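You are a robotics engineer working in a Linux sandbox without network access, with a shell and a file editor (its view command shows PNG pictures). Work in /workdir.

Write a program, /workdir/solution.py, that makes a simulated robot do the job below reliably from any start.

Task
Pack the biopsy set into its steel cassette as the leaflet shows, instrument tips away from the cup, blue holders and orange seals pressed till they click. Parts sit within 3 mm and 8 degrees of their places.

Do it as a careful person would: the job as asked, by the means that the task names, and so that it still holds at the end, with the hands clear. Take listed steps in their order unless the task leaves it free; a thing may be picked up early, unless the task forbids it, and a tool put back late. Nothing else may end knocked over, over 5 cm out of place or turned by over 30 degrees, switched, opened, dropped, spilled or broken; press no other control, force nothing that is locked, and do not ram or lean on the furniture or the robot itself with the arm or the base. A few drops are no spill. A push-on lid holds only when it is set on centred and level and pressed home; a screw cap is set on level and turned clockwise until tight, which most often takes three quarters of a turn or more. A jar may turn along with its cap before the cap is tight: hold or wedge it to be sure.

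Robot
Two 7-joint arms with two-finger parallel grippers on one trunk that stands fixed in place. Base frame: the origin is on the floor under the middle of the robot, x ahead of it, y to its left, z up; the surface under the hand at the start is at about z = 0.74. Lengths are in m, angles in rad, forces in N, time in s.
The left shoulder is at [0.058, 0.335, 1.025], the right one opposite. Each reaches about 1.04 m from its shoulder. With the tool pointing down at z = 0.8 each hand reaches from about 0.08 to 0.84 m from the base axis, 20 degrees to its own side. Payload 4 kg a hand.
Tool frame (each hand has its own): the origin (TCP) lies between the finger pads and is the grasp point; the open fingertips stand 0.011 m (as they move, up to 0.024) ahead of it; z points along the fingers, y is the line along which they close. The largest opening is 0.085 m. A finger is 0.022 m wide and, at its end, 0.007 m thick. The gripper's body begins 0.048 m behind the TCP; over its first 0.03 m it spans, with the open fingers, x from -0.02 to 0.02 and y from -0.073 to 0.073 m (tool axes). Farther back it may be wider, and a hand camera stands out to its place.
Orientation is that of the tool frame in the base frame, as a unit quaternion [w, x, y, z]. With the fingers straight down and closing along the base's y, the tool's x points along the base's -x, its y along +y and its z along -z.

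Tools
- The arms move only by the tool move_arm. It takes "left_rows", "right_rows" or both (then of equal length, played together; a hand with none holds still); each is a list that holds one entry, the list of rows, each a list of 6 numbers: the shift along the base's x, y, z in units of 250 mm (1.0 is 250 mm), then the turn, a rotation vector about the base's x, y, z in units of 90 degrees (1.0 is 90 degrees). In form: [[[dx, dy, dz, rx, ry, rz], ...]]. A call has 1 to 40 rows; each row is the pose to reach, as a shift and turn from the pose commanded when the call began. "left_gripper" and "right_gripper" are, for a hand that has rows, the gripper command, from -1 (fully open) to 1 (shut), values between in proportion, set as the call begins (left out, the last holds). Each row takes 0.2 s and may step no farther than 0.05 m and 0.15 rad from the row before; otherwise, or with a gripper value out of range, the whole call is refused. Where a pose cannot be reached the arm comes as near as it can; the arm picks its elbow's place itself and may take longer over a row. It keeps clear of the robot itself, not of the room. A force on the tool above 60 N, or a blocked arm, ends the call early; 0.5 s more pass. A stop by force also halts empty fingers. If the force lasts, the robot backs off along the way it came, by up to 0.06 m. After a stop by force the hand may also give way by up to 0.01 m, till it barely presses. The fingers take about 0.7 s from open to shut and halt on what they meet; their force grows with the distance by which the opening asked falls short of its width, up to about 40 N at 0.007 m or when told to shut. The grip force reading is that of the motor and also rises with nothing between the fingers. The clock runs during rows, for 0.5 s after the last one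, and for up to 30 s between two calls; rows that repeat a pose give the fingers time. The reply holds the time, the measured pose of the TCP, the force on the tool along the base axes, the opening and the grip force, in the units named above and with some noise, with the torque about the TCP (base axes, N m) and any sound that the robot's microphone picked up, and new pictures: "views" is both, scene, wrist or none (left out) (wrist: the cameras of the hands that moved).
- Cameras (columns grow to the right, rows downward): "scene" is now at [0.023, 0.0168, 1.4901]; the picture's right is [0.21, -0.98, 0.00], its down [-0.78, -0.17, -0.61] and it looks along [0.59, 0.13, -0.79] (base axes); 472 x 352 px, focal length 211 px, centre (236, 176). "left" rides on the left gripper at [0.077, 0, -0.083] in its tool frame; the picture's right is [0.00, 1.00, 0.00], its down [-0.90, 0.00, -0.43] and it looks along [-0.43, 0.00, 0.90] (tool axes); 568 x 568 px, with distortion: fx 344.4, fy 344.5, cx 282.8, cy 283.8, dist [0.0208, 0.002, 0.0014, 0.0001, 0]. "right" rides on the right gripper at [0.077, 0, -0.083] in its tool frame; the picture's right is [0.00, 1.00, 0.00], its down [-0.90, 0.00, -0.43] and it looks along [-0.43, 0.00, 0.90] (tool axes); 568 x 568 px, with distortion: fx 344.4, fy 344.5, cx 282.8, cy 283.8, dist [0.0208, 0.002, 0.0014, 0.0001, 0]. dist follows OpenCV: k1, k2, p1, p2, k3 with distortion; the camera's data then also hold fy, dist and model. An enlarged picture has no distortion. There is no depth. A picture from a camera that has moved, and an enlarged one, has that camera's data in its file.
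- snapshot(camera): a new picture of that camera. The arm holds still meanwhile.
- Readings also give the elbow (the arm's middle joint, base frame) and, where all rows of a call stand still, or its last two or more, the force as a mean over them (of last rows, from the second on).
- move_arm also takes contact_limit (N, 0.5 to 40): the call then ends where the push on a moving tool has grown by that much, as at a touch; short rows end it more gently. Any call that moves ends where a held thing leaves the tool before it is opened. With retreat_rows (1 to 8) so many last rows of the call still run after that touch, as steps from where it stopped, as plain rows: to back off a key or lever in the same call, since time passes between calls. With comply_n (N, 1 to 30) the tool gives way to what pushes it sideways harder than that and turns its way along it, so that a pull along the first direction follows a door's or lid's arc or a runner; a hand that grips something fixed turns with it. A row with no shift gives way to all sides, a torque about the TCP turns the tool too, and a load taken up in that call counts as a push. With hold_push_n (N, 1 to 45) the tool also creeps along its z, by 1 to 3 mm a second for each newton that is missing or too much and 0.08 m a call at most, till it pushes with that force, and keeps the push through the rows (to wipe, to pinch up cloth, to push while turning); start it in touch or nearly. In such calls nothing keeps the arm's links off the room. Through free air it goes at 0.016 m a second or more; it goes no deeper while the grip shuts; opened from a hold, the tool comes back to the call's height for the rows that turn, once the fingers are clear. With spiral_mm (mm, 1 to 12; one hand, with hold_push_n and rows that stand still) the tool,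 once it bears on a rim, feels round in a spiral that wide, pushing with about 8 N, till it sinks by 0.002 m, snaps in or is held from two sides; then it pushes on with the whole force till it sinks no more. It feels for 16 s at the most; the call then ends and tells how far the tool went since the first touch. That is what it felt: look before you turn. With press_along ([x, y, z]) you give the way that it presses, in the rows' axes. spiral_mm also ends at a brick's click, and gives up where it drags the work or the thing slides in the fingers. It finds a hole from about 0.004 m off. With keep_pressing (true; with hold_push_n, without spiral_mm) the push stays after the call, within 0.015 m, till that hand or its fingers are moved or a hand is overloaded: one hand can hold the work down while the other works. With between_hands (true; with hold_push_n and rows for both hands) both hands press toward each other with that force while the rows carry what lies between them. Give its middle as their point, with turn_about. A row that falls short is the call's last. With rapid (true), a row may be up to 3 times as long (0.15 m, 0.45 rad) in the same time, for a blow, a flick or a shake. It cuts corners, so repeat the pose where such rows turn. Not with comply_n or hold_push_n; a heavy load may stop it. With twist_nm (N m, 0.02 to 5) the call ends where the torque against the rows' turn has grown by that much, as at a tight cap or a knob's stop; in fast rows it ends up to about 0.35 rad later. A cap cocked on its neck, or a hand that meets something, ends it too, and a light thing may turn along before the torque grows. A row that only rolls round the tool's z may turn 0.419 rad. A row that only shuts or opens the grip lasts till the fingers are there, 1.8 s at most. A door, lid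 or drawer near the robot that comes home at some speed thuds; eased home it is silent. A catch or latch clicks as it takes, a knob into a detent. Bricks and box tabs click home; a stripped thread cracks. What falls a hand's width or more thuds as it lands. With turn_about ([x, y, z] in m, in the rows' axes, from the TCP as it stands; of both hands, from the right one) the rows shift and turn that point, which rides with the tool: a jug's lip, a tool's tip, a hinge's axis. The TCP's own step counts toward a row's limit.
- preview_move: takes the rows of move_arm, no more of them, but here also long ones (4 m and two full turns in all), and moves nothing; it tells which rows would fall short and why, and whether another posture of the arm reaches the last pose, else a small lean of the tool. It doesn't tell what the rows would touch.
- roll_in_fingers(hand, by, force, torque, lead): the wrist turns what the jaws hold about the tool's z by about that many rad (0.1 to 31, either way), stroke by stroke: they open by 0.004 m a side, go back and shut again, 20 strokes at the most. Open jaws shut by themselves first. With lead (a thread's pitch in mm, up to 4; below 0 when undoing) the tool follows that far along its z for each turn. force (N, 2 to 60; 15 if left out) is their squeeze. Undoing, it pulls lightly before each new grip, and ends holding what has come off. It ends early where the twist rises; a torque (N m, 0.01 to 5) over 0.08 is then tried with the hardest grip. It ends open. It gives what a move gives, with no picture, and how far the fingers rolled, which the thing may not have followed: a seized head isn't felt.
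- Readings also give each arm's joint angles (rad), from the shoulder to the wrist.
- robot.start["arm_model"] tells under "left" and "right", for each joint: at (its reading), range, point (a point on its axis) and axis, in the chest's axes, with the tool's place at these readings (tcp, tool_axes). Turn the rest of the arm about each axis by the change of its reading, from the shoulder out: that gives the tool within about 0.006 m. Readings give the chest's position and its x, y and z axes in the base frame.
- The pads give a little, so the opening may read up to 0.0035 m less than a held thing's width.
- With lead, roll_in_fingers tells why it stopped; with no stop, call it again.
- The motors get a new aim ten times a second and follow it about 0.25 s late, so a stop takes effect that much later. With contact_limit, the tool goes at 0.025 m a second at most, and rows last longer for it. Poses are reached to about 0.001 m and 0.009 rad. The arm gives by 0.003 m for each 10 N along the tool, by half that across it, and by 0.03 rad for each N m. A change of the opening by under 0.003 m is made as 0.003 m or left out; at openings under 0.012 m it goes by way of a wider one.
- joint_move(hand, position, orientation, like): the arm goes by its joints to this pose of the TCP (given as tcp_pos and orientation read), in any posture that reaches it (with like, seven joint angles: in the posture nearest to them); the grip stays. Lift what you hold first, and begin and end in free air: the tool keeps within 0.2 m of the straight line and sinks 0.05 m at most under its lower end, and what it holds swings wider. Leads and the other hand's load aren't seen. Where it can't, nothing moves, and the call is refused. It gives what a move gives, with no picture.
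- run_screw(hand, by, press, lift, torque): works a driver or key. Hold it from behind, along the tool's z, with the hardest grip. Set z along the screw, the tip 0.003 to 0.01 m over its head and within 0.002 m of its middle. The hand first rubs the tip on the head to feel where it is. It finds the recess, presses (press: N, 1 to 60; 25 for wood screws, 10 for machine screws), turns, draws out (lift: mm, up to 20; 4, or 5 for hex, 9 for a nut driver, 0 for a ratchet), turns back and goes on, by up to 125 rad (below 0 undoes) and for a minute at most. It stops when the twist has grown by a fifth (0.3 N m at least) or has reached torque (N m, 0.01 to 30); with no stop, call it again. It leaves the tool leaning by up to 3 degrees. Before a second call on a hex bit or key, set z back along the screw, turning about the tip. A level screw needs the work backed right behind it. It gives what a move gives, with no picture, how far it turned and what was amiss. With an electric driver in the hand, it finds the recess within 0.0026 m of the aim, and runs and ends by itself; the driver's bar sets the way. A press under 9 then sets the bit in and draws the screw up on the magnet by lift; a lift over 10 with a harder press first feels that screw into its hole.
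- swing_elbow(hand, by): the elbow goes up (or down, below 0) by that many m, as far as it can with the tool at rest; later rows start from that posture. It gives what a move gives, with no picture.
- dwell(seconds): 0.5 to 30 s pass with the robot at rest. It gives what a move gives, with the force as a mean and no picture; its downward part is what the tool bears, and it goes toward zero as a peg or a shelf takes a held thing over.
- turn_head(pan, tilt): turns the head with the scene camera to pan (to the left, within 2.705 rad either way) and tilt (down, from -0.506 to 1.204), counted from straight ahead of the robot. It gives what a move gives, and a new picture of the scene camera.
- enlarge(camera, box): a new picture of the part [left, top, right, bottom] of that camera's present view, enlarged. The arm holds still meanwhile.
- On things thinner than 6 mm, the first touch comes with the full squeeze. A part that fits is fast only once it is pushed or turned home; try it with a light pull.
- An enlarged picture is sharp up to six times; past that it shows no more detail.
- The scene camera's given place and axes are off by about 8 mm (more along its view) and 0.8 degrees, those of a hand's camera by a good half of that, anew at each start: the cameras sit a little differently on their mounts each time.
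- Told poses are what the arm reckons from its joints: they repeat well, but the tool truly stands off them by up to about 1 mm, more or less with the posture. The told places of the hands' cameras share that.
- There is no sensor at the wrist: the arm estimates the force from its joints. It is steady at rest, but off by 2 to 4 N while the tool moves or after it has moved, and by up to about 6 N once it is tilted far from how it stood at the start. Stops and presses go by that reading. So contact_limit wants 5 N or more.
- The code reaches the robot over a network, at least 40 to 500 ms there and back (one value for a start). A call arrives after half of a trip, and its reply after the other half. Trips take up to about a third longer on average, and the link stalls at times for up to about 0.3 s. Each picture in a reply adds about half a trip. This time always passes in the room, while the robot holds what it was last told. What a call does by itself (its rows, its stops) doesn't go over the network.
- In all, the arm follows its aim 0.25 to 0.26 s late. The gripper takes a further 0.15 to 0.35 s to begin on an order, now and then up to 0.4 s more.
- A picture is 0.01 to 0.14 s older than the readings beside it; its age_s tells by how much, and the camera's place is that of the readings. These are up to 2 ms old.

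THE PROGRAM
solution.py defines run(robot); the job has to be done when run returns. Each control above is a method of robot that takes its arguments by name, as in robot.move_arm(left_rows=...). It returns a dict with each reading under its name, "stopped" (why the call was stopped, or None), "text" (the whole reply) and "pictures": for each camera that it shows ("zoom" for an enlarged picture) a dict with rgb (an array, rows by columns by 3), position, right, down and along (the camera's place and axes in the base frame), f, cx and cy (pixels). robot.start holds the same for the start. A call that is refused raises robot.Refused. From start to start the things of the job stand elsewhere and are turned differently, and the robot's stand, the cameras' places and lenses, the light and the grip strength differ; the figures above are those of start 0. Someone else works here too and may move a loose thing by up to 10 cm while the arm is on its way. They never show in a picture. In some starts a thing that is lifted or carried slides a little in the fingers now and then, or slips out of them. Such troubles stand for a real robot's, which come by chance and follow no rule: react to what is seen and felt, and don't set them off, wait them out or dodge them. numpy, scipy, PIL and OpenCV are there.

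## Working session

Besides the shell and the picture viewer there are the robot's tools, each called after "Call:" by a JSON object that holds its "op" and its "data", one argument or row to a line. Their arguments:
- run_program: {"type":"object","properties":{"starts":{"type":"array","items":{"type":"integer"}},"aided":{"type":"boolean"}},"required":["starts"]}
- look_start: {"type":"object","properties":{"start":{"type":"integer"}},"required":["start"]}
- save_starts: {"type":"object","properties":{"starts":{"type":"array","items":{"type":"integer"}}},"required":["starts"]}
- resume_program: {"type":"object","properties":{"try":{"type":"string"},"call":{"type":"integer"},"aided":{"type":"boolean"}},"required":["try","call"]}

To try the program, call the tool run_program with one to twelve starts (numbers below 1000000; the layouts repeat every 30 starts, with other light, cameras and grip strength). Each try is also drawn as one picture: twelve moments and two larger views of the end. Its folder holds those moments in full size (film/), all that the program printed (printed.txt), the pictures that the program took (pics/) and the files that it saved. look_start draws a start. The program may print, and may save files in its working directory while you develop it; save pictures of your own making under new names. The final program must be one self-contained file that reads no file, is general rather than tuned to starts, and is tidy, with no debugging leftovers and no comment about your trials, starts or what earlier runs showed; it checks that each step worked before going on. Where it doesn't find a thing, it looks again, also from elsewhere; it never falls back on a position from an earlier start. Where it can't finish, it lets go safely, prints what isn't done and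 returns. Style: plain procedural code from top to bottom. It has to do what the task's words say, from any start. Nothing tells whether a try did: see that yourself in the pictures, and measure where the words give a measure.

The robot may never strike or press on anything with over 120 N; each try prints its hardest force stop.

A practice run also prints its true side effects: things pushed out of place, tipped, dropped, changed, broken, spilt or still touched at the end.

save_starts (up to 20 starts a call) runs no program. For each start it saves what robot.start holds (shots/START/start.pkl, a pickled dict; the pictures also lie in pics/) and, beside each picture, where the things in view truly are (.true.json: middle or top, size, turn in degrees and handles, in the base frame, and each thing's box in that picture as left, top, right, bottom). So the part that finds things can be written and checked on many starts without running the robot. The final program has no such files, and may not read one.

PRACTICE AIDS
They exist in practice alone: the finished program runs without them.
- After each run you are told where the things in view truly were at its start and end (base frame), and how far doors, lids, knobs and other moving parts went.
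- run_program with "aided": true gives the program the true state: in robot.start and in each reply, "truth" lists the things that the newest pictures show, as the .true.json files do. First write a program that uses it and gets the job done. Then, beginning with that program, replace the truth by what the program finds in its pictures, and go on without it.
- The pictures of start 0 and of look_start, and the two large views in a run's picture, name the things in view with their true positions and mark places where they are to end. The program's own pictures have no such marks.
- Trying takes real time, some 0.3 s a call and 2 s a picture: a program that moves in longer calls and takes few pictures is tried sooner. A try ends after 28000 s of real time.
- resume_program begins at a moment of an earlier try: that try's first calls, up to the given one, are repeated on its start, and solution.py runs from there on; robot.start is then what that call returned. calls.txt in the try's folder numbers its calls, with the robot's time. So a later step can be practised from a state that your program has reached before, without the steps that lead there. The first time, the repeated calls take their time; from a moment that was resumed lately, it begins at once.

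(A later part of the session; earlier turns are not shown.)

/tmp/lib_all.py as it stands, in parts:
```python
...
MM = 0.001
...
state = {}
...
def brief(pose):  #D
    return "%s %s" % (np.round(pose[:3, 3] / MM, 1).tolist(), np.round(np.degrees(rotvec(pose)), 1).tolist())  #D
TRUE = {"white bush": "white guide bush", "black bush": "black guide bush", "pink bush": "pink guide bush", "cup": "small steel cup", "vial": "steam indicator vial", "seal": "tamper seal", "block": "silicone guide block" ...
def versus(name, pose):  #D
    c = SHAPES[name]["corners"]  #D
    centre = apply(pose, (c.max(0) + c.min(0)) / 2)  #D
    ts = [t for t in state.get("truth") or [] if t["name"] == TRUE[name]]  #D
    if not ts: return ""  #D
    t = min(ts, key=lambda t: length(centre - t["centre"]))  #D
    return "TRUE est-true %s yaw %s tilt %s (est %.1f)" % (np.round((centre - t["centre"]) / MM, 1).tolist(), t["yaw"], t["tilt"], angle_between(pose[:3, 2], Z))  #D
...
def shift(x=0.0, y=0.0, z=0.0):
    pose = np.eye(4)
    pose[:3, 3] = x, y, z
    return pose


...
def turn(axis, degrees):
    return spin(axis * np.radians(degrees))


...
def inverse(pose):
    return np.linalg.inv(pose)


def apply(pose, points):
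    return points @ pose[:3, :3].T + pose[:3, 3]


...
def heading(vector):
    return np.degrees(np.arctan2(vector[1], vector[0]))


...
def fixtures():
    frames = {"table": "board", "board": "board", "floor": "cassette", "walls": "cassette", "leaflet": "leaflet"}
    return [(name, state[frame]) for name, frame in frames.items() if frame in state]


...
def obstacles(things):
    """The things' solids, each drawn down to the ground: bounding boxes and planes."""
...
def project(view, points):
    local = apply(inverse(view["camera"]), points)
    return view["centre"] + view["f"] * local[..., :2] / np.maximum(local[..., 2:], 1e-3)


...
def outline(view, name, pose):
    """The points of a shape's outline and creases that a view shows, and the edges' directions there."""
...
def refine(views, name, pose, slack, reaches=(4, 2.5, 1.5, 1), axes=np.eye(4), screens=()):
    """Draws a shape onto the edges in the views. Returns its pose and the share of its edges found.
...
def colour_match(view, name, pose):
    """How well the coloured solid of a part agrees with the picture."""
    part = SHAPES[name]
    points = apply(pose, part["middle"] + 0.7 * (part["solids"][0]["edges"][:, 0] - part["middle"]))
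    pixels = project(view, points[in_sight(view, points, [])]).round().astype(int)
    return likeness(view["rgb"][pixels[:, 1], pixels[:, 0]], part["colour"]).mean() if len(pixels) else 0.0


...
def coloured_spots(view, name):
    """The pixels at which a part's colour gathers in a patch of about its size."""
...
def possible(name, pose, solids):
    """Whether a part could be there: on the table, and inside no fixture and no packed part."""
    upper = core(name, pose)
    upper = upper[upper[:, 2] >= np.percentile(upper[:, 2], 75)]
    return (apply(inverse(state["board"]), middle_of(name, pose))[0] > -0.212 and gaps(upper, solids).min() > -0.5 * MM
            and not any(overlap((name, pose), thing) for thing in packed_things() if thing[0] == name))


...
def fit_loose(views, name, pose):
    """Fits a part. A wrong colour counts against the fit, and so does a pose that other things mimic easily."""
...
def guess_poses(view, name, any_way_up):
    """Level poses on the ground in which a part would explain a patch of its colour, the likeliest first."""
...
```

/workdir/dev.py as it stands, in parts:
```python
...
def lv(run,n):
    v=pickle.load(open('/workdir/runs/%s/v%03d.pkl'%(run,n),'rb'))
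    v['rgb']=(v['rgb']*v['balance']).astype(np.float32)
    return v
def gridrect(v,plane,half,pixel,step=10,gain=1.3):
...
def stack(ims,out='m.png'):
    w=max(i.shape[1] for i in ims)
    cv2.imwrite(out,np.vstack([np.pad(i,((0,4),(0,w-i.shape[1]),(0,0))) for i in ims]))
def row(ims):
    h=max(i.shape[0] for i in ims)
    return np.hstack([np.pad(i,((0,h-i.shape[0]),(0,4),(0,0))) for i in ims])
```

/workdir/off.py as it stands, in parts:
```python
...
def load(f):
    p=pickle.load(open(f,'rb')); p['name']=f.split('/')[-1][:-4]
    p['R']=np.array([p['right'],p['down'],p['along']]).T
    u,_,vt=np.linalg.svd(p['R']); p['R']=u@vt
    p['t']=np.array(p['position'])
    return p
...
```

```bash
cd /workdir && awk '$1>240 && $1<312' runs/023_start63/log.txt | grep -v stock | cut -c1-200 | tail -32; echo; grep "stock\|leaflet\|examine" runs/023_start49/log.txt | cut -c1-600 | head -12
```

```text
 254.4    37      r [658.1, -85.9, 793.2] [1.0, -18.9, -0.3] err [6.2, 2.8, 19.3] F [-2.7, 0.6, 21.7] w 0.0 30.5
 254.4    37 on top -0.4 load 25
 256.9    37      r [657.0, -86.2, 792.6] [1.7, -19.9, -0.3] err [11.0, 5.2, 36.9] F [-5.0, 0.1, 43.7] w 0.0 30.8 heard: snap
 256.9    37 PRESSED ON TOP block -1.0 True
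 259.2    37      r [657.1, -86.7, 832.9] [2.0, -20.0, -0.3] err [0.1, -0.5, 0.3] F [-2.2, 3.0, -2.8] w 0.0 33.2
 259.2    37 STEP bar
 264.0    37      r [359.6, -519.9, 1029.8] [1.4, 5.2, -31.7] err [-0.4, 0.1, -0.2] F [0.4, 1.1, -1.7] w 0.0 33.0
 268.1    37      l [304.9, 161.6, 871.4] [-2.7, -8.0, -40.3] err [-0.5, -0.2, -0.4] F [4.0, -1.5, 2.2] w 0.0851 0.0
 269.7    37     photo 33 left
 272.2    37      l [373.6, 230.3, 872.5] [-1.4, -8.1, -18.9] err [0.0, 0.8, 0.7] F [1.6, 2.0, 0.2] w 0.0851 0.0
 273.7    37     photo 34 left
 273.7    39 examine bar 0.91/0 0.91/1 [400.7, 152.5, 745.5] [65.0, -75.3, -75.7] TRUE est-true [0.4, 0.2, -0.5] yaw -8.0 tilt 90 (est 89.8)
 273.7    39 settled [400.7, 152.5, 746.4] [65.0, -75.5, -75.5] TRUE est-true [0.3, 0.2, 0.4] yaw -8.0 tilt 90 (est 90.0)
 273.7    41 plan bar 4.52 37 | take left g37 1.3 [382, 107, 766, 7, 6, -98] | meeting left g37 0.1 [542, 24, 903, -31, 0, 27] | take right g7 0.1 [510, -30, 898, 62, 1, 19] | seat right g7 0.0 [659, 
 281.6    41      l [381.8, 106.5, 811.4] [6.9, 5.9, -98.8] err [-0.4, -0.0, 0.2] F [0.5, 1.1, 0.6] w 0.0314 0.2
 283.2    41     photo 35 left
 283.2    41 last look bar 0.88 0.97 [-0.1, -0.8, -0.2] [-0.1, -0.1, 0.0] TRUE est-true [0.2, -0.5, 0.1] yaw -8.0 tilt 90 (est 90.1)
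 285.2    41      l [381.7, 106.4, 788.2] [6.9, 6.0, -98.5] err [-0.4, 0.6, 0.1] F [0.4, 0.6, 2.7] w 0.0314 0.1
 286.6    41      l [382.0, 105.3, 788.5] [6.9, 6.0, -98.5] err [-0.3, -0.1, 0.5] F [1.6, 0.5, 3.3] w 0.0314 0.2
 288.1    41      l [382.0, 105.3, 788.6] [6.9, 6.0, -98.5] err [-0.3, -0.4, 0.8] F [1.6, 0.6, 3.4] w 0.0314 0.0
 289.6    41      l [382.0, 106.4, 787.4] [6.5, 5.5, -98.1] err [-0.3, 0.4, -0.1] F [-0.3, 2.2, 2.6] w 0.0314 0.0
 292.2    41      l [382.0, 105.9, 766.0] [6.5, 5.5, -98.1] err [-0.3, -0.1, -0.1] F [1.8, -0.4, 0.8] w 0.0314 0.1
 293.9    41      l [382.2, 105.8, 766.2] [6.5, 5.5, -98.1] err [-0.1, -0.2, 0.1] F [1.6, -0.5, 0.8] w 0.0218 40.8
 295.6    41      l [381.9, 106.4, 797.1] [6.6, 5.3, -98.1] err [-0.4, 0.4, 1.0] F [0.5, 1.5, 1.1] w 0.0229 7.1
 300.9    41      l [541.9, 24.9, 903.2] [-31.2, -0.5, 26.9] err [0.2, 0.9, 0.3] F [-0.6, -1.1, 0.9] w 0.0218 40.9
 302.5    41     photo 36 left
 302.5    41 in hand bar 0.18 [0.1, 0.2, -0.1] [0.0, -0.3, 0.1] TRUE est-true [-4.9, 6.2, 13.1] yaw 147.0 tilt 59 (est 60.0)
 307.5    41      r [518.6, -70.6, 921.5] [61.4, 1.3, 18.7] err [-0.1, 1.3, -0.2] F [-1.8, 3.3, -0.2] w 0.02 0.1
 309.1    41     photo 37 right
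 309.1    41 last look bar 0.15 0.09 [0.1, 0.0, 0.2] [0.1, -0.2, 0.1] TRUE est-true [-4.7, 6.2, 13.0] yaw 147.0 tilt 59 (est 60.0)
 309.1    41 TROUBLE bar it is no longer there
 309.1    42 plan bar 3.25 3 | meeting left g37 0.1 [542, 24, 903, -31, -1, 27] | take right g7 0.1 [510, -30, 898, 62, 1, 19] | seat right g7 0.0 [659, 78, 788, 0, -16, 0]

 150.7     4 leaflet [267.6, 66.3, -0.1] [0.0, -0.0, -0.1]
 150.7    32 stock seal 0.92 [422, -321, 749]; seal 0.92 [644, -334, 749]; vial 0.90 [386, 84, 769]; block 0.90 [677, -228, 753]; bar 0.87 [550, 367, 745]; cup 0.87 [734, -341, 752]; white bush 0.86 [609, -226, 769]; lid 0.80 [502, -1, 767]; yellow obturator 0.79 [510, 272, 763]; black bush 0.77 [609, -266, 770]; pink bush 0.77 [754, -391, 761]; purple gauge 0.72 [510, 238, 765]; red probe 0.70 [510, 205, 764]; green tamper 0.60 [510, 170, 764]
 190.2    34 examine block 0.85/0 0.85/1 [677.2, -227.6, 747.9] [0.2, 0.3, 36.3] TRUE est-true [-0.8, -0.6, 0.4] yaw 126.0 tilt 0 (est 0.3)
 190.2    37 stock block 2.00 [677, -228, 756]; seal 0.92 [422, -321, 749]; seal 0.90 [645, -335, 748]; black bush 0.90 [609, -266, 770]; vial 0.90 [386, 84, 769]; bar 0.87 [550, 367, 745]; white bush 0.86 [609, -226, 769]; lid 0.80 [502, -1, 767]; yellow obturator 0.79 [510, 272, 763]; cup 0.77 [734, -341, 752]; pink bush 0.77 [754, -391, 761]; purple gauge 0.72 [510, 238, 765]; red probe 0.70 [510, 205, 764]; green tamper 0.60 [510, 170, 764]
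 244.8    39 examine bar 0.82/0 0.82/1 [553.8, 372.7, 745.8] [87.9, -24.9, -24.9] TRUE est-true [0.8, 0.9, -0.3] yaw 58.0 tilt 90 (est 90.4)
 244.8    42 stock bar 2.00 [550, 367, 746]; seal 0.92 [422, -321, 749]; seal 0.90 [645, -335, 748]; black bush 0.90 [609, -266, 770]; vial 0.90 [386, 84, 769]; white bush 0.86 [609, -226, 769]; lid 0.80 [502, -1, 767]; yellow obturator 0.78 [510, 272, 763]; cup 0.77 [734, -341, 752]; pink bush 0.77 [754, -391, 761]; red probe 0.70 [510, 205, 764]; purple gauge 0.68 [510, 239, 763]; green tamper 0.60 [510, 170, 764]
 345.6    45 stock seal 0.92 [422, -321, 749]; seal 0.90 [645, -335, 748]; black bush 0.90 [609, -266, 770]; vial 0.90 [386, 84, 769]; white bush 0.86 [609, -226, 769]; lid 0.80 [502, -1, 767]; yellow obturator 0.78 [510, 272, 763]; cup 0.77 [734, -341, 752]; pink bush 0.77 [754, -391, 761]; red probe 0.70 [510, 205, 764]; purple gauge 0.68 [510, 239, 763]; green tamper 0.60 [510, 170, 764]
 345.6    47 stock seal 0.92 [422, -321, 749]; seal 0.90 [645, -335, 748]; black bush 0.90 [609, -266, 770]; vial 0.90 [386, 84, 769]; white bush 0.86 [609, -226, 769]; lid 0.80 [502, -1, 767]; yellow obturator 0.78 [510, 272, 763]; cup 0.77 [734, -341, 752]; pink bush 0.77 [754, -391, 761]; red probe 0.70 [510, 205, 764]; purple gauge 0.68 [510, 239, 763]; green tamper 0.60 [510, 170, 764]
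 345.6    49 stock seal 0.92 [422, -321, 749]; seal 0.90 [645, -335, 748]; black bush 0.90 [609, -266, 770]; vial 0.90 [386, 84, 769]; white bush 0.86 [609, -226, 769]; yellow obturator 0.81 [510, 272, 763]; lid 0.80 [502, -1, 767]; cup 0.77 [734, -341, 752]; pink bush 0.77 [754, -391, 761]; red probe 0.70 [510, 205, 764]; purple gauge 0.68 [510, 239, 763]; green tamper 0.60 [510, 170, 764]
 345.6    54 stock vial 0.93 [386, 84, 769]; seal 0.92 [422, -321, 749]; seal 0.90 [645, -335, 748]; black bush 0.90 [609, -266, 770]; white bush 0.86 [609, -226, 769]; lid 0.79 [502, -1, 767]; cup 0.77 [734, -341, 752]; pink bush 0.77 [754, -391, 761]; yellow obturator 0.75 [510, 272, 763]; red probe 0.70 [510, 205, 764]; purple gauge 0.67 [511, 238, 765]; green tamper 0.62 [510, 170, 764]
 382.1    58 stock vial 0.93 [386, 84, 769]; seal 0.92 [422, -321, 749]; seal 0.90 [645, -335, 748]; white bush 0.81 [609, -226, 768]; black bush 0.80 [609, -266, 770]; lid 0.79 [502, -1, 767]; pink bush 0.77 [754, -391, 761]; yellow obturator 0.75 [510, 272, 763]; red probe 0.70 [510, 205, 764]; purple gauge 0.67 [511, 238, 765]; green tamper 0.62 [510, 170, 764]; cup 0.59 [734, -341, 752]
 382.1    59 stock seal 0.94 [645, -335, 748]; vial 0.93 [386, 84, 769]; seal 0.92 [422, -321, 749]; cup 0.92 [734, -341, 752]; white bush 0.81 [609, -226, 768]; black bush 0.80 [609, -266, 770]; lid 0.79 [502, -1, 767]; yellow obturator 0.75 [510, 272, 763]; pink bush 0.75 [754, -391, 761]; red probe 0.70 [510, 205, 764]; purple gauge 0.67 [511, 238, 765]; green tamper 0.62 [510, 170, 764]
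```

```bash
cd /workdir && grep "stock" runs/023_start40/log.txt | sed 's/\(stock\).*\(white bush[^;]*\).*/\1 \2/' | cut -c1-120 | head -24; grep -n "photo" runs/023_start40/log.txt | sed -n 10,27p | tr '\n' ' ' | cut -c1-900; cat vv.py ov.py ex1.py dev.py
```

```text
 129.1    34 stock white bush 0.58 [666, -118, 760]
 166.4    38 stock white bush 0.58 [666, -118, 760]
 215.5    43 stock white bush 0.58 [666, -118, 760]
 310.3    47 stock white bush 0.58 [666, -118, 760]
 392.0    53 stock white bush 0.58 [666, -118, 760]
 458.5    62 stock white bush 0.58 [666, -118, 760]
 525.8    67 stock white bush 0.58 [666, -118, 760]
 584.9    75 stock white bush 0.58 [666, -118, 760]
 644.8    87 stock white bush 2.00 [695, -116, 761]
 691.7    97 stock white bush 2.00 [695, -116, 766]
 739.1   107 stock white bush 2.00 [695, -117, 765]
 775.6   118 stock white bush 2.00 [696, -117, 764]
 820.0   128 stock white bush 2.00 [696, -117, 763]
 856.5   138 stock white bush 2.00 [695, -115, 761]
 872.0   149 stock white bush 2.00 [696, -116, 761]
 889.2   159 stock white bush 2.00 [695, -116, 766]
 934.0   169 stock white bush 2.00 [696, -117, 764]
 981.7   180 stock white bush 2.00 [696, -117, 763]
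32:  58.4     1     photo 10 left 34:  62.5     1     photo 11 left 36:  66.8     1     photo 12 left 38:  70.9     2     photo 13 left 41:  80.5     2     photo 14 right 44:  85.4     2     photo 15 right 47:  89.7     2     photo 16 right 50:  96.4     2     photo 17 right 53:  99.7     2     photo 18 right 56: 103.4     2     photo 19 right 59: 106.9     2     photo 20 right 62: 112.0     2     photo 21 right 66: 116.8     2     photo 22 right 68: 120.8     2     photo 23 right 70: 125.2     2     photo 24 right 72: 129.1     2     photo 25 right 78: 163.1    34     photo 26 right 80: 166.4    34     photo 27 right 
from dev import *
# vv.py cols size run:n ...
cols=int(sys.argv[1]);sz=int(sys.argv[2]);ims=[]
for k in sys.argv[3:]:
    run,n=k.split(':'); run=glob.glob('runs/'+run.replace('_','_start'))[0][5:]
    a=np.clip(lv(run,int(n))['rgb']*1.15,0,255).astype(np.uint8)[:,:,::-1]
    a=cv2.resize(a,(sz,sz),interpolation=cv2.INTER_AREA); cv2.putText(a,k,(3,14),0,0.5,(0,255,255),2); ims.append(a)
while len(ims)%cols: ims.append(np.zeros((sz,sz,3),np.uint8))
cv2.imwrite('m.png',np.vstack([np.hstack(ims[i:i+cols]) for i in range(0,len(ims),cols)]))
from dev import *
# ov.py name run:n ... overlays the true upright pose
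name=sys.argv[1]; ims=[]
for k in sys.argv[2:]:
    run,n=k.split(':'); run=run.replace('_','_start'); v=lv(run,int(n)); state.update(v['state'])
    mid=cast(v,[len(v['rgb'])/2]*2,0.755)[0]
    t=min((t for t in state['truth'] if t['name']==TRUE[name]),key=lambda t:length(np.array(t['centre'])-mid))
    print(k,{a:t[a] for a in t if a not in('name',)})
    c=SHAPES[name]['corners']; pose=shift(*np.array(t['centre'])-(c.max(0)+c.min(0))/2)
    p=project(v,np.array(t['centre'])); r=0.022/pixel_size(v,np.array(t['centre'])); s=200/r
    M=np.array([[s,0,200-s*p[0]],[0,s,200-s*p[1]]])
    im=cv2.warpAffine(np.clip(v['rgb']*1.3,0,255).astype(np.uint8)[:,:,::-1],M,(400,400),flags=cv2.INTER_CUBIC)
    for q in project(v,outline(v,name,pose)[0]): cv2.circle(im,tuple(np.round(M@[*q,1]).astype(int).tolist()),1,(0,255,0),-1)
    cv2.putText(im,k,(3,14),0,0.5,(0,255,255),2); ims.append(im)
while len(ims)%4: ims.append(ims[0]*0)
cv2.imwrite('m.png',np.vstack([np.hstack(ims[i:i+4]) for i in range(0,len(ims),4)]))
from dev import *
# replays examine() on saved views: ex1.py run n name
R,n,name=sys.argv[1],int(sys.argv[2]),sys.argv[3]
views=[lv(R,k) for k in (n,n+1)]; state.update(views[1]['state'])
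import dev; dev.look_twice=lambda *a: views
part=max((p for p in state['loose'] if p['name']==name),key=lambda p:p['quality'])
p=examine(part)
if p:
    goal=state['cassette']@[s for s in steps_left() if s[0]==name][0][1]
    print('in place',in_place(p,goal))
    try: plan(name,goal,p)
    except Trouble as e: print(e)
import glob, pickle, sys, numpy as np
np.set_printoptions(precision=2,suppress=True,linewidth=170)
src="".join(open(f).read() for f in sorted(glob.glob('/workdir/src/[a-s]_*.py')))
open('/tmp/lib_all.py','w').write(src)
exec(compile(src,'/tmp/lib_all.py','exec'))
def note(*w): print(*[str(x)[:260] for x in w])
def lv(run,n):
    v=pickle.load(open('/workdir/runs/%s/v%03d.pkl'%(run,n),'rb'))
    v['rgb']=(v['rgb']*v['balance']).astype(np.float32)
    return v
def gridrect(v,plane,half,pixel,step=10,gain=1.3):
    im=np.clip(rectify(v,v['rgb'].astype(np.float32),plane,half,pixel)*gain,0,255).astype(np.uint8)[:,:,::-1].copy()
    h,w=im.shape[:2]
    for k in range(-300,300):
        u=int(round(w//2+k*MM/pixel)); t=int(round(h//2+k*MM/pixel))
        if 0<=u<w:
            cv2.line(im,(u,0),(u,10 if k%5==0 else 4),(0,0,255),1)
            if k%step==0: cv2.putText(im,str(k),(u+2,22),0,0.4,(0,0,255),1); im[::4,u]=(0,0,255)
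        if 0<=t<h:
            cv2.line(im,(0,t),(10 if k%5==0 else 4,t),(0,0,255),1)
            if k%step==0: cv2.putText(im,str(k),(12,t-2),0,0.4,(0,0,255),1); im[t,::4]=(0,0,255)
    return im
def stack(ims,out='m.png'):
    w=max(i.shape[1] for i in ims)
    cv2.imwrite(out,np.vstack([np.pad(i,((0,4),(0,w-i.shape[1]),(0,0))) for i in ims]))
def row(ims):
    h=max(i.shape[0] for i in ims)
    return np.hstack([np.pad(i,((0,h-i.shape[0]),(0,4),(0,0))) for i in ims])
```

```bash
cd /workdir && python3 vv.py 3 500 023_40:22 023_40:23 023_40:24 023_49:10 023_49:11 023_63:36
```

```text
(no output)
```

View /workdir/m.png

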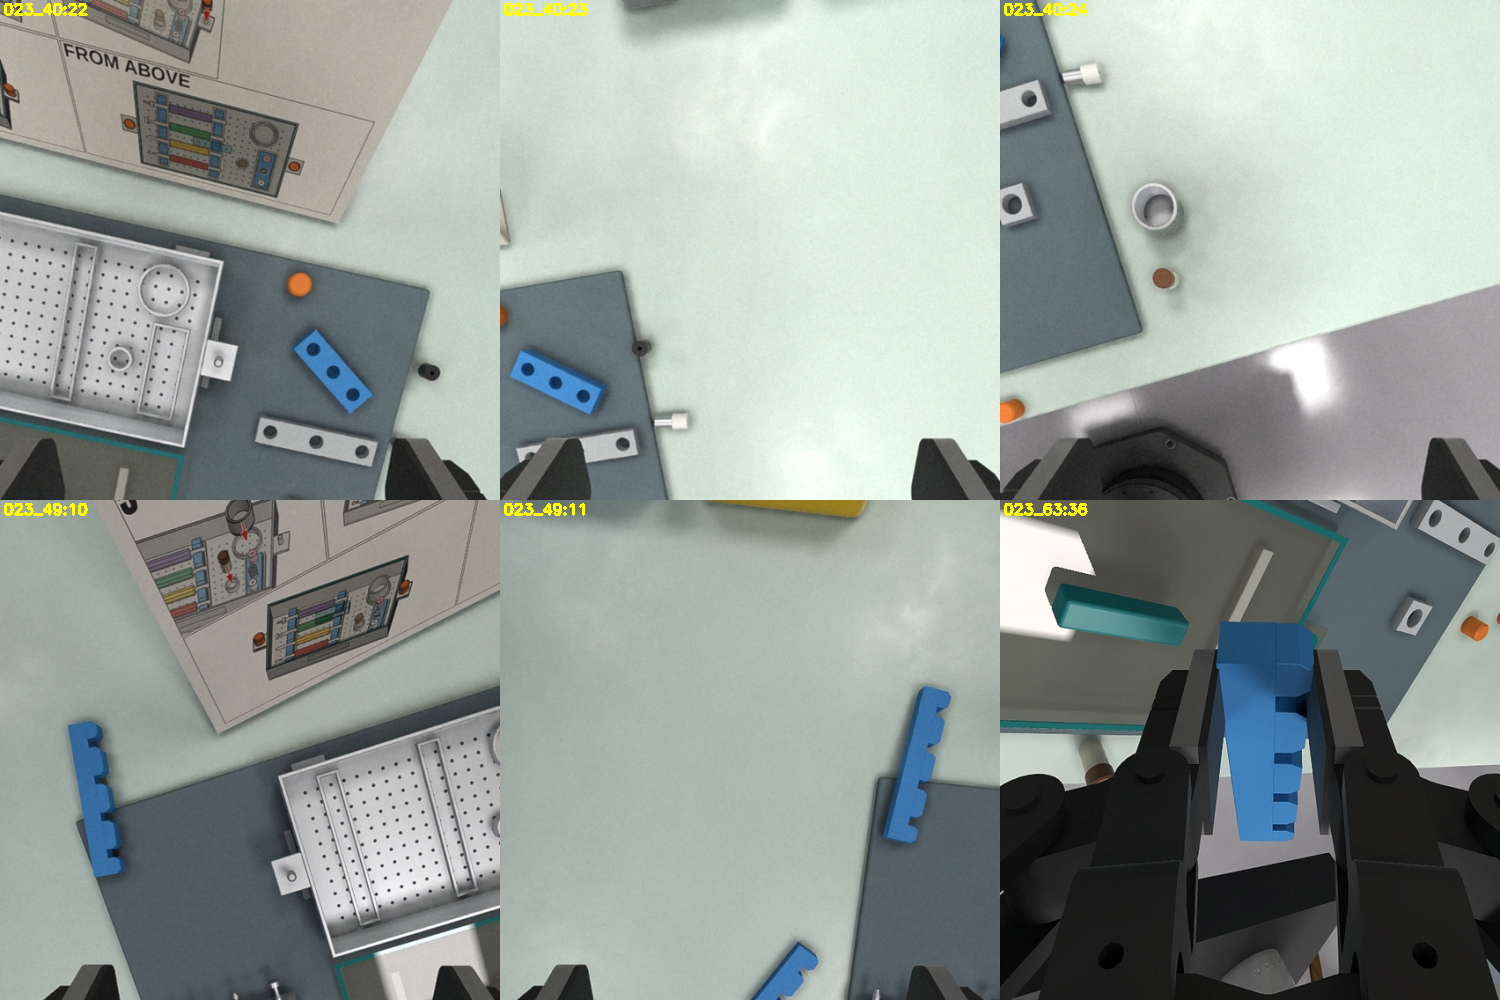

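```bash
cd /workdir && cat > d1.py <<'E'
from dev import *
R,name=sys.argv[1],sys.argv[2]
st=lv(R,26)['state']
for n in map(int,sys.argv[3:]):
    v=lv(R,n); state.update(st); state['truth']=v['state']['truth']
    ts=[t for t in state['truth'] if t['name']==TRUE[name]]
    print('view',n,[ (t['centre'],t['tilt'],project(v,np.array(t['centre'])).round().tolist()) for t in ts])
    print(' spots',coloured_spots(v,name).round().tolist())
    solids=obstacles(fixtures())
    for pose in guess_poses(v,name,False)[:8]:
        f=fit_loose([v],name,pose)
        print('  ',brief(pose),possible(name,pose,solids),'%.2f'%f['quality'],'col %.2f'%colour_match(v,name,f['pose']),brief(f['pose']),possible(name,f['pose'],solids),versus(name,f['pose'])[13:40])
E
python3 d1.py 023_start49 bar 10 11; python3 d1.py 023_start40 "white bush" 22 23 24
```

```text
view 10 [([0.765, 0.263, 0.753], 89, [111.0, 341.0]), ([0.547, 0.362, 0.746], 90, [93.0, 642.0])]
 spots [[110.0, 344.0]]
   [768.4, 277.2, 746.1] [89.6, -9.4, -9.4] False 0.69 col 0.93 [767.5, 276.4, 748.7] [89.8, -2.3, -10.7] False  [0.9, 2.1, -4.3] yaw 0.0 t
   [763.3, 253.3, 746.1] [12.7, 121.0, 121.0] False 0.35 col 0.69 [763.6, 254.9, 746.1] [11.9, 120.6, 124.9] False  [0.6, 3.2, -6.5] yaw 0.0 t
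   [765.7, 265.4, 740.1] [0.0, 0.0, 168.0] False 0.37 col 0.88 [765.4, 266.9, 741.8] [7.5, -2.2, 171.2] False  [1.3, 3.5, 0.3] yaw 0.0 ti
view 11 [([0.765, 0.263, 0.753], 89, [474.0, 303.0]), ([0.547, 0.362, 0.746], 90, [303.0, 574.0])]
 spots [[470.0, 304.0]]
   [766.0, 273.1, 746.1] [90.0, -3.1, -3.1] False 0.69 col 0.90 [767.3, 273.9, 749.1] [89.0, -3.6, -6.4] False  [1.0, -0.6, -3.7] yaw 0.0 
   [766.1, 248.9, 746.1] [4.4, 125.2, 125.2] False 0.37 col 0.82 [764.7, 250.0, 746.4] [7.3, 125.4, 123.6] False  [0.9, -1.6, -6.8] yaw 0.0 
   [764.2, 262.0, 740.1] [0.0, 0.0, 176.0] False 0.42 col 0.94 [766.3, 263.3, 739.5] [-1.5, -15.7, 174.0] False  [1.0, -1.8, -2.2] yaw 0.0 
view 22 [([0.67, -0.357, 0.746], 90, [463.0, 505.0])]
 spots [[422.0, 506.0], [298.0, 480.0], [294.0, 496.0], [318.0, 500.0], [396.0, 504.0], [372.0, 510.0], [394.0, 514.0], [416.0, 522.0], [322.0, 486.0], [374.0, 498.0], [342.0, 504.0], [344.0, 492.0], [138.0, 540.0], [212.0, 460.0]]
   [664.6, -232.1, 748.7] [0.0, 0.0, 0.0] True 0.26 col 0.28 [663.0, -230.1, 748.7] [2.1, 2.4, 0.1] True  [-6.4, 126.4, 17.2] yaw 17
   [664.3, -308.1, 748.7] [0.0, 0.0, 0.0] True 0.25 col 0.27 [664.5, -308.0, 748.8] [1.4, 1.1, 0.2] True  [-5.2, 48.6, 17.3] yaw 172
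   [664.3, -232.6, 748.7] [0.0, 0.0, 0.0] True 0.23 col 0.24 [662.7, -230.2, 748.7] [2.6, 1.8, 0.1] True  [-6.8, 126.2, 17.2] yaw 17
   [664.4, -308.6, 748.7] [0.0, 0.0, 0.0] True 0.25 col 0.26 [664.8, -308.9, 748.7] [-0.2, 0.5, -0.2] True  [-5.1, 48.1, 17.2] yaw 172
   [664.1, -308.4, 748.7] [0.0, 0.0, 0.0] True 0.25 col 0.26 [664.8, -308.9, 748.7] [-0.2, 0.3, 0.0] True  [-5.1, 48.1, 17.2] yaw 172
   [664.3, -308.2, 748.7] [0.0, 0.0, 0.0] True 0.24 col 0.27 [664.6, -308.2, 748.7] [1.0, 0.9, 0.2] True  [-5.2, 48.5, 17.2] yaw 172
   [662.4, -254.0, 754.1] [-66.3, 66.3, 71.1] True 0.45 col 0.41 [663.8, -253.4, 754.2] [-69.8, 65.3, 72.8] True  [-7.0, 118.1, 8.9] yaw 172
   [656.5, -138.1, 758.1] [66.3, 66.3, -71.1] True 0.33 col 0.38 [656.2, -136.5, 758.4] [66.8, 67.0, -70.9] True  [-13.8, 206.0, 13.2] yaw 1
view 23 [([0.67, -0.357, 0.746], 90, [194.0, 478.0])]
 spots [[100.0, 504.0], [202.0, 478.0], [104.0, 516.0], [150.0, 510.0], [146.0, 494.0], [126.0, 512.0], [122.0, 500.0], [182.0, 480.0], [464.0, 528.0], [48.0, 312.0], [180.0, 454.0], [86.0, 304.0], [26.0, 316.0], [188.0, 502.0]]
   [667.9, -343.5, 746.1] [66.3, 66.3, -71.1] True 0.47 col 0.97 [667.7, -343.3, 745.8] [65.2, 66.8, -70.5] True  [-2.0, -0.7, 0.9] yaw 172.
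   [665.0, -322.6, 748.7] [0.0, 0.0, 0.0] True 0.29 col 0.29 [665.3, -322.3, 748.5] [-0.1, 0.4, -0.1] True  [-4.6, 34.7, 17.1] yaw 172
   [664.6, -322.8, 748.7] [0.0, 0.0, 0.0] True 0.29 col 0.29 [665.3, -322.3, 748.5] [-0.0, 0.4, 0.0] True  [-4.6, 34.7, 17.0] yaw 172
   [674.4, -368.8, 740.7] [0.0, 0.0, 0.0] True 0.44 col 0.89 [674.5, -368.9, 741.1] [0.3, 0.1, -0.2] True  [4.6, -12.0, 9.6] yaw 172.
   [663.1, -295.3, 754.1] [66.3, 66.3, -71.1] True 0.30 col 0.36 [664.4, -294.7, 753.9] [68.2, 64.0, -73.3] True  [-6.4, 47.8, 9.1] yaw 172.
   [662.8, -295.1, 754.1] [66.3, 66.3, -71.1] True 0.30 col 0.36 [664.4, -294.7, 753.9] [68.2, 63.9, -73.3] True  [-6.4, 47.8, 9.1] yaw 172.
   [667.9, -370.1, 746.1] [-55.6, 72.5, 59.6] True 0.50 col 0.51 [668.2, -370.6, 744.9] [-54.5, 70.1, 61.0] True  [1.8, 0.4, 0.6] yaw 172.0 
   [674.6, -280.9, 754.1] [114.8, 15.1, -123.1] True 0.35 col 0.65 [674.2, -280.6, 753.4] [113.5, 14.1, -125.0] True  [-9.8, 72.8, 8.8] yaw 172.
view 24 [([0.67, -0.357, 0.746], 90, [93.0, 85.0])]
 spots [[28.0, 240.0], [20.0, 216.0], [38.0, 98.0], [46.0, 120.0], [100.0, 84.0], [186.0, 250.0], [78.0, 86.0], [18.0, 104.0], [24.0, 126.0], [36.0, 466.0], [88.0, 112.0], [62.0, 34.0], [160.0, 320.0], [18.0, 428.0]]
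   [666.7, -343.2, 746.1] [66.3, 66.3, -71.1] True 0.48 col 0.95 [666.9, -342.0, 745.7] [65.8, 67.3, -70.2] True  [-2.8, 0.6, 0.6] yaw 172.0
   [564.6, -394.2, 746.1] [-87.0, 50.2, 93.3] True 0.32 col 0.24 [564.1, -393.2, 746.1] [-86.7, 49.7, 93.6] True  [-113.2, -23.7, 1.3] yaw 1
   [647.8, -323.4, 748.7] [0.0, 0.0, 0.0] True 0.28 col 0.42 [648.0, -322.6, 748.4] [2.7, -0.2, 0.0] True  [-22.1, 33.7, 16.9] yaw 17
   [581.3, -285.5, 748.7] [0.0, 0.0, 0.0] True 0.24 col 0.23 [581.0, -285.3, 748.7] [1.2, 0.5, 0.0] True  [-88.9, 71.4, 17.2] yaw 17
   [581.0, -286.6, 748.7] [0.0, 0.0, 0.0] True 0.25 col 0.25 [580.9, -287.0, 749.0] [-1.2, 0.8, -0.3] True  [-88.9, 70.3, 17.5] yaw 17
   [647.4, -323.0, 748.7] [0.0, 0.0, 0.0] True 0.33 col 0.40 [646.2, -322.1, 748.7] [0.4, 0.4, -0.0] True  [-23.7, 34.8, 17.2] yaw 17
   [666.8, -370.2, 746.1] [-66.3, 66.3, 71.1] True 0.47 col 0.44 [667.3, -370.0, 745.3] [-65.5, 63.5, 73.4] True  [-3.1, 1.4, 1.0] yaw 172.0
   [656.0, -325.3, 754.1] [-66.3, 66.3, 71.1] True 0.44 col 0.72 [655.2, -326.2, 753.6] [-64.3, 66.8, 70.0] True  [-14.3, 45.2, 8.8] yaw 172
```

```bash
cd /workdir && cat > lf1.py <<'E'
from dev import *
import dev; dev.note=lambda *a: None
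for d in sorted(glob.glob('runs/0[12][0239]*')):
    R=d[5:]
    fs=sorted(glob.glob(d+'/v*.pkl'))
    if len(fs)<30 or R<'019': continue
    st=lv(R,28)['state']; t=None
    for n in range(1,26):
        for x in lv(R,n)['state'].get('truth') or []:
            if 'leaflet' in x['name']: t=x
    c=apply(st['leaflet'],np.array([0.0965,0,0]))
    print(R,t and t['centre'],t and t['yaw'],t and ((c-t['centre'])[:2]/MM).round(1), round(heading(st['leaflet'][:3,0]),1), t and (apply(inverse(st['board']),np.array(t['centre']))[:2]/MM).round())
E
python3 lf1.py
```

```text
019_start30 [0.934, 0.142, 0.873] -94.0 [ 1.8 -0.6] -4.3 [299.  42.]
019_start31 None None None 0.9 None
019_start39 [0.942, -0.011, 0.873] -90.0 [ 0.6 -0.1] 0.4 [308.  39.]
019_start7 None None None -3.4 None
020_start32 [0.894, 0.104, 0.873] -89.0 [-42.9 -92.1] 0.0 [310.  54.]
020_start33 None None None 3.8 None
020_start34 [0.941, 0.103, 0.873] -94.0 [-1.  -1.1] -4.8 [306.  53.]
020_start35 [0.922, -0.087, 0.873] -89.0 [-0.2  2.9] 1.5 [287. -37.]
020_start36 None None None -5.6 None
020_start37 None None None -3.3 None
020_start38 None None None -3.6 None
020_start60 [0.934, 0.142, 0.873] -94.0 [ 1.6 -1.7] -4.3 [299.  42.]
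020_start61 None None None 0.9 None
020_start62 [0.894, 0.104, 0.873] -89.0 [-42.8 -88.5] -0.2 [310.  54.]
020_start63 None None None 4.0 None
020_start64 [0.941, 0.103, 0.873] -94.0 [0.4 0.3] -4.1 [307.  53.]
022_start10 None None None -1.5 None
022_start11 [0.891, 0.055, 0.873] -91.0 [0.1 1. ] -2.1 [307.  55.]
022_start12 [0.906, -0.152, 0.873] -91.0 [2.1 0.1] -1.3 [321. -52.]
022_start13 [0.953, -0.108, 0.873] -89.0 [ 1.4 -0.7] 1.1 [318. -58.]
022_start14 None None None 1.3 None
022_start15 None None None 0.8 None
022_start16 None None None -0.5 None
022_start17 None None None 5.0 None
022_start18 None None None 0.1 None
022_start19 None None None 0.0 None
022_start36 None None None -5.7 None
022_start63 None None None 4.1 None
023_start11 [0.891, 0.055, 0.873] -91.0 [6.2 0.1] -1.8 [307.  55.]
023_start40 None None None -1.6 None
023_start41 [0.891, 0.055, 0.873] -91.0 [-1.8 -0.6] -1.2 [306.  54.]
023_start42 None None None -1.6 None
023_start43 [0.953, -0.108, 0.873] -89.0 [1.3 1. ] 1.0 [318. -59.]
023_start44 None None None 1.1 None
023_start45 None None None 1.1 None
023_start46 None None None -0.6 None
023_start47 None None None 5.1 None
023_start48 None None None 0.2 None
023_start49 None None None -0.1 None
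023_start63 None None None 4.1 None
```

```bash
cd /workdir && ls shots | tr '\n' ' '; ls shots/19/pics; python3 - <<'E'
import json,glob
for s in range(20):
    try:
        j=json.load(open(glob.glob('shots/%d/pics/*scene*.true.json'%s)[0]))
    except Exception as e: print(s,e); continue
    ts=j if isinstance(j,list) else j.get('things',j)
    L=[t for t in ts if 'leaflet' in t['name']]; C=[t for t in ts if t['name']=='instrument cassette']
    print(s,[(t['centre'],t['yaw'],t.get('size')) for t in L],[t['centre'] for t in C])
E
```

```text
0 1 2 3 4 5 6 7 8 9 0 [] []
1 [] []
2 [] []
3 [] []
4 [] []
5 [] []
6 [] []
7 [] []
8 [] []
9 [] [[0.715, -0.05, 0.775]]
10 list index out of range
11 list index out of range
12 list index out of range
13 list index out of range
14 list index out of range
15 list index out of range
16 list index out of range
17 list index out of range
18 list index out of range
19 list index out of rangels: cannot access 'shots/19/pics': No such file or directory
```

```bash
cd /workdir && cat > lf2.py <<'E'
from dev import *
ims=[]
for R,n in (('023_start41',10),('023_start41',22),('023_start43',10),('023_start43',22)):
    st=lv(R,28)['state']; v=lv(R,n)
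    a=np.degrees(np.arctan2(265,134))
    plane=st['leaflet']@turn(Y,-a)@shift(0.11,0,0)@turn(Z,-90)@turn(X,180)
    ims.append(gridrect(v,plane,(0.235,0.135),0.65*MM,step=50,gain=1.1))
stack([row(ims[:2]),row(ims[2:])])
E
python3 lf2.py
```

```text
(no output)
```

View /workdir/m.png

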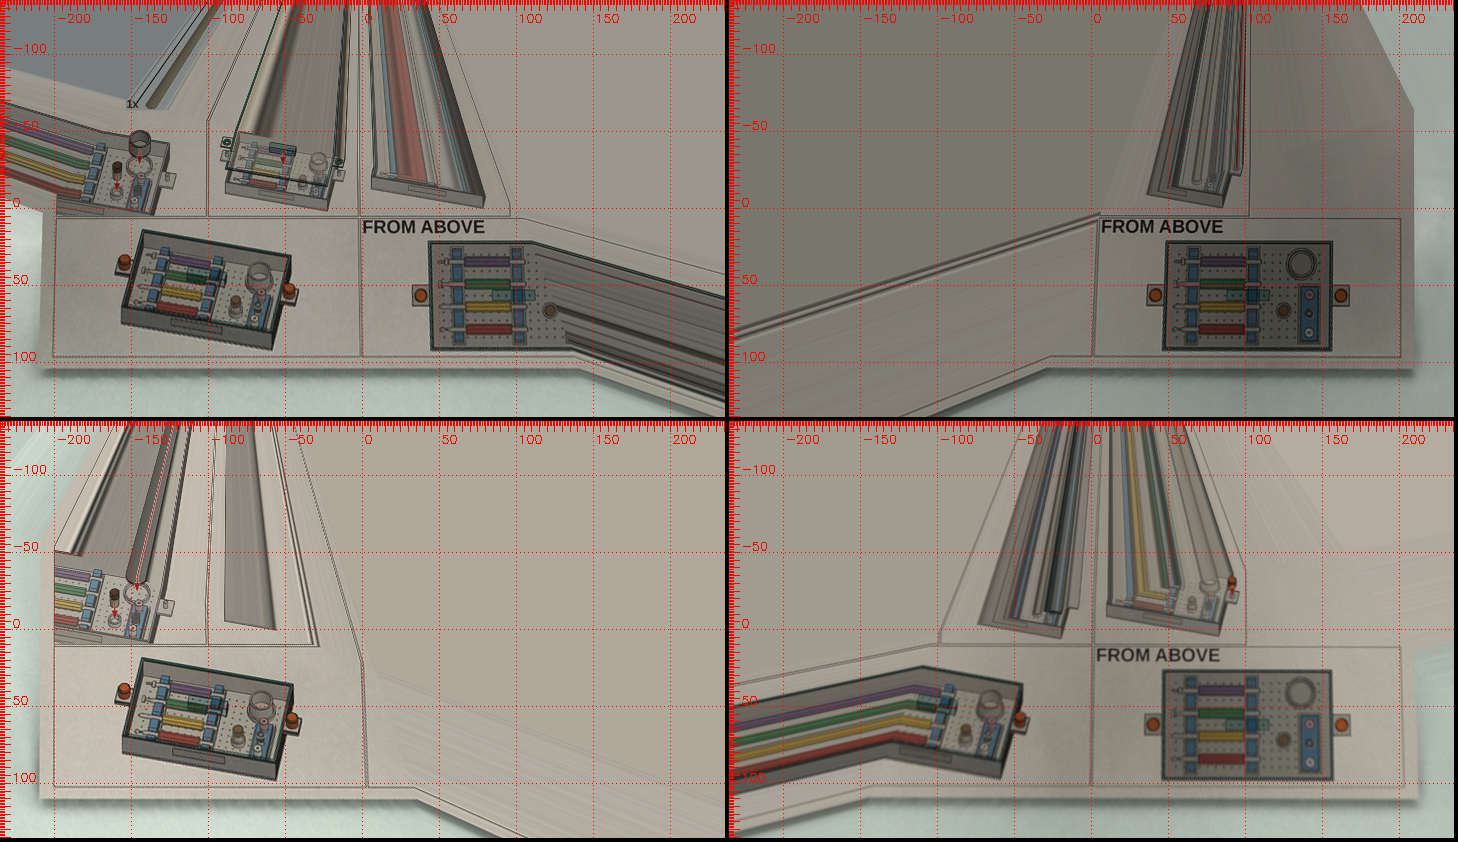

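```bash
cd /workdir && cat > lf3.py <<'E'
from dev import *
import re
def survey(R):
    ph=[];last=None
    L=open('runs/%s/log.txt'%R).read().split(' board ')[0].splitlines()
    for i,l in enumerate(L):
        m=re.search(r'photo (\d+)',l)
        if m and not (i+1<len(L) and 'calib' in L[i+1]): ph.append(int(m.group(1)))
    return [lv(R,n) for n in ph[-8:]], lv(R,ph[-1]+1)['state']
if __name__=='__main__':
  ims=[]
  for R in sys.argv[1:]:
    views,st=survey(R); state.update(st)
    def fit(guess, reaches): return refine(views, "leaflet", guess, (15, 15, 0.5, 0.1, 0.1, 4), reaches)
    res=sorted((fit(state["board"] @ shift(x, y) @ turn(Z, yaw), (16, 10, 6, 3)) for x in (0.19, 0.215) for y in np.arange(-3, 4) * 0.022 for yaw in (-4, 4)),key=lambda r:-r[1])
    for p,q in res[:8]: print(R,'%.2f'%q,brief(inverse(state['board'])@p@shift(0.0965)))
    for v in (views[0],views[4]):
        im=np.clip(v['rgb']*1.1,0,255).astype(np.uint8)[:,:,::-1].copy()
        for q in project(v,outline(v,'leaflet',res[0][0])[0]): cv2.circle(im,tuple(np.clip(q,-999,999).round().astype(int).tolist()),2,(0,255,0),-1)
        ims.append(cv2.resize(im,(380,380)))
  stack([row(ims)])
E
python3 lf3.py 023_start49 020_start32
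```

```text
023_start49 0.16 [267.7, 66.2, -0.0] [0.0, -0.0, -0.1]
023_start49 0.15 [267.6, 29.4, -0.0] [-0.0, -0.0, -0.1]
023_start49 0.14 [267.6, 10.4, -0.0] [-0.0, 0.0, -0.1]
023_start49 0.12 [319.4, 13.0, -0.0] [-0.0, -0.0, 8.8]
023_start49 0.12 [323.7, -15.2, -0.0] [0.0, -0.0, 8.8]
023_start49 0.11 [316.4, 32.4, -0.0] [0.0, -0.0, 8.8]
023_start49 0.08 [315.2, 58.7, 0.0] [-0.0, -0.0, 7.6]
023_start49 0.06 [275.1, 48.4, 0.0] [-0.0, 0.0, 2.4]
020_start32 0.16 [267.4, -38.6, -0.0] [-0.0, 0.0, -0.1]
020_start32 0.14 [311.8, -17.7, -0.0] [-0.0, -0.0, 0.9]
020_start32 0.11 [313.2, 54.1, 0.0] [0.0, 0.0, 3.3]
020_start32 0.10 [312.9, 65.5, 0.0] [0.0, -0.0, 3.2]
020_start32 0.09 [312.0, 46.7, -0.0] [-0.0, -0.0, -1.1]
020_start32 0.09 [311.4, 56.1, 0.0] [0.0, 0.0, -1.4]
020_start32 0.08 [314.6, 27.6, 0.0] [0.0, 0.0, 3.3]
020_start32 0.08 [315.3, 6.8, -0.0] [-0.0, -0.0, 3.5]
```

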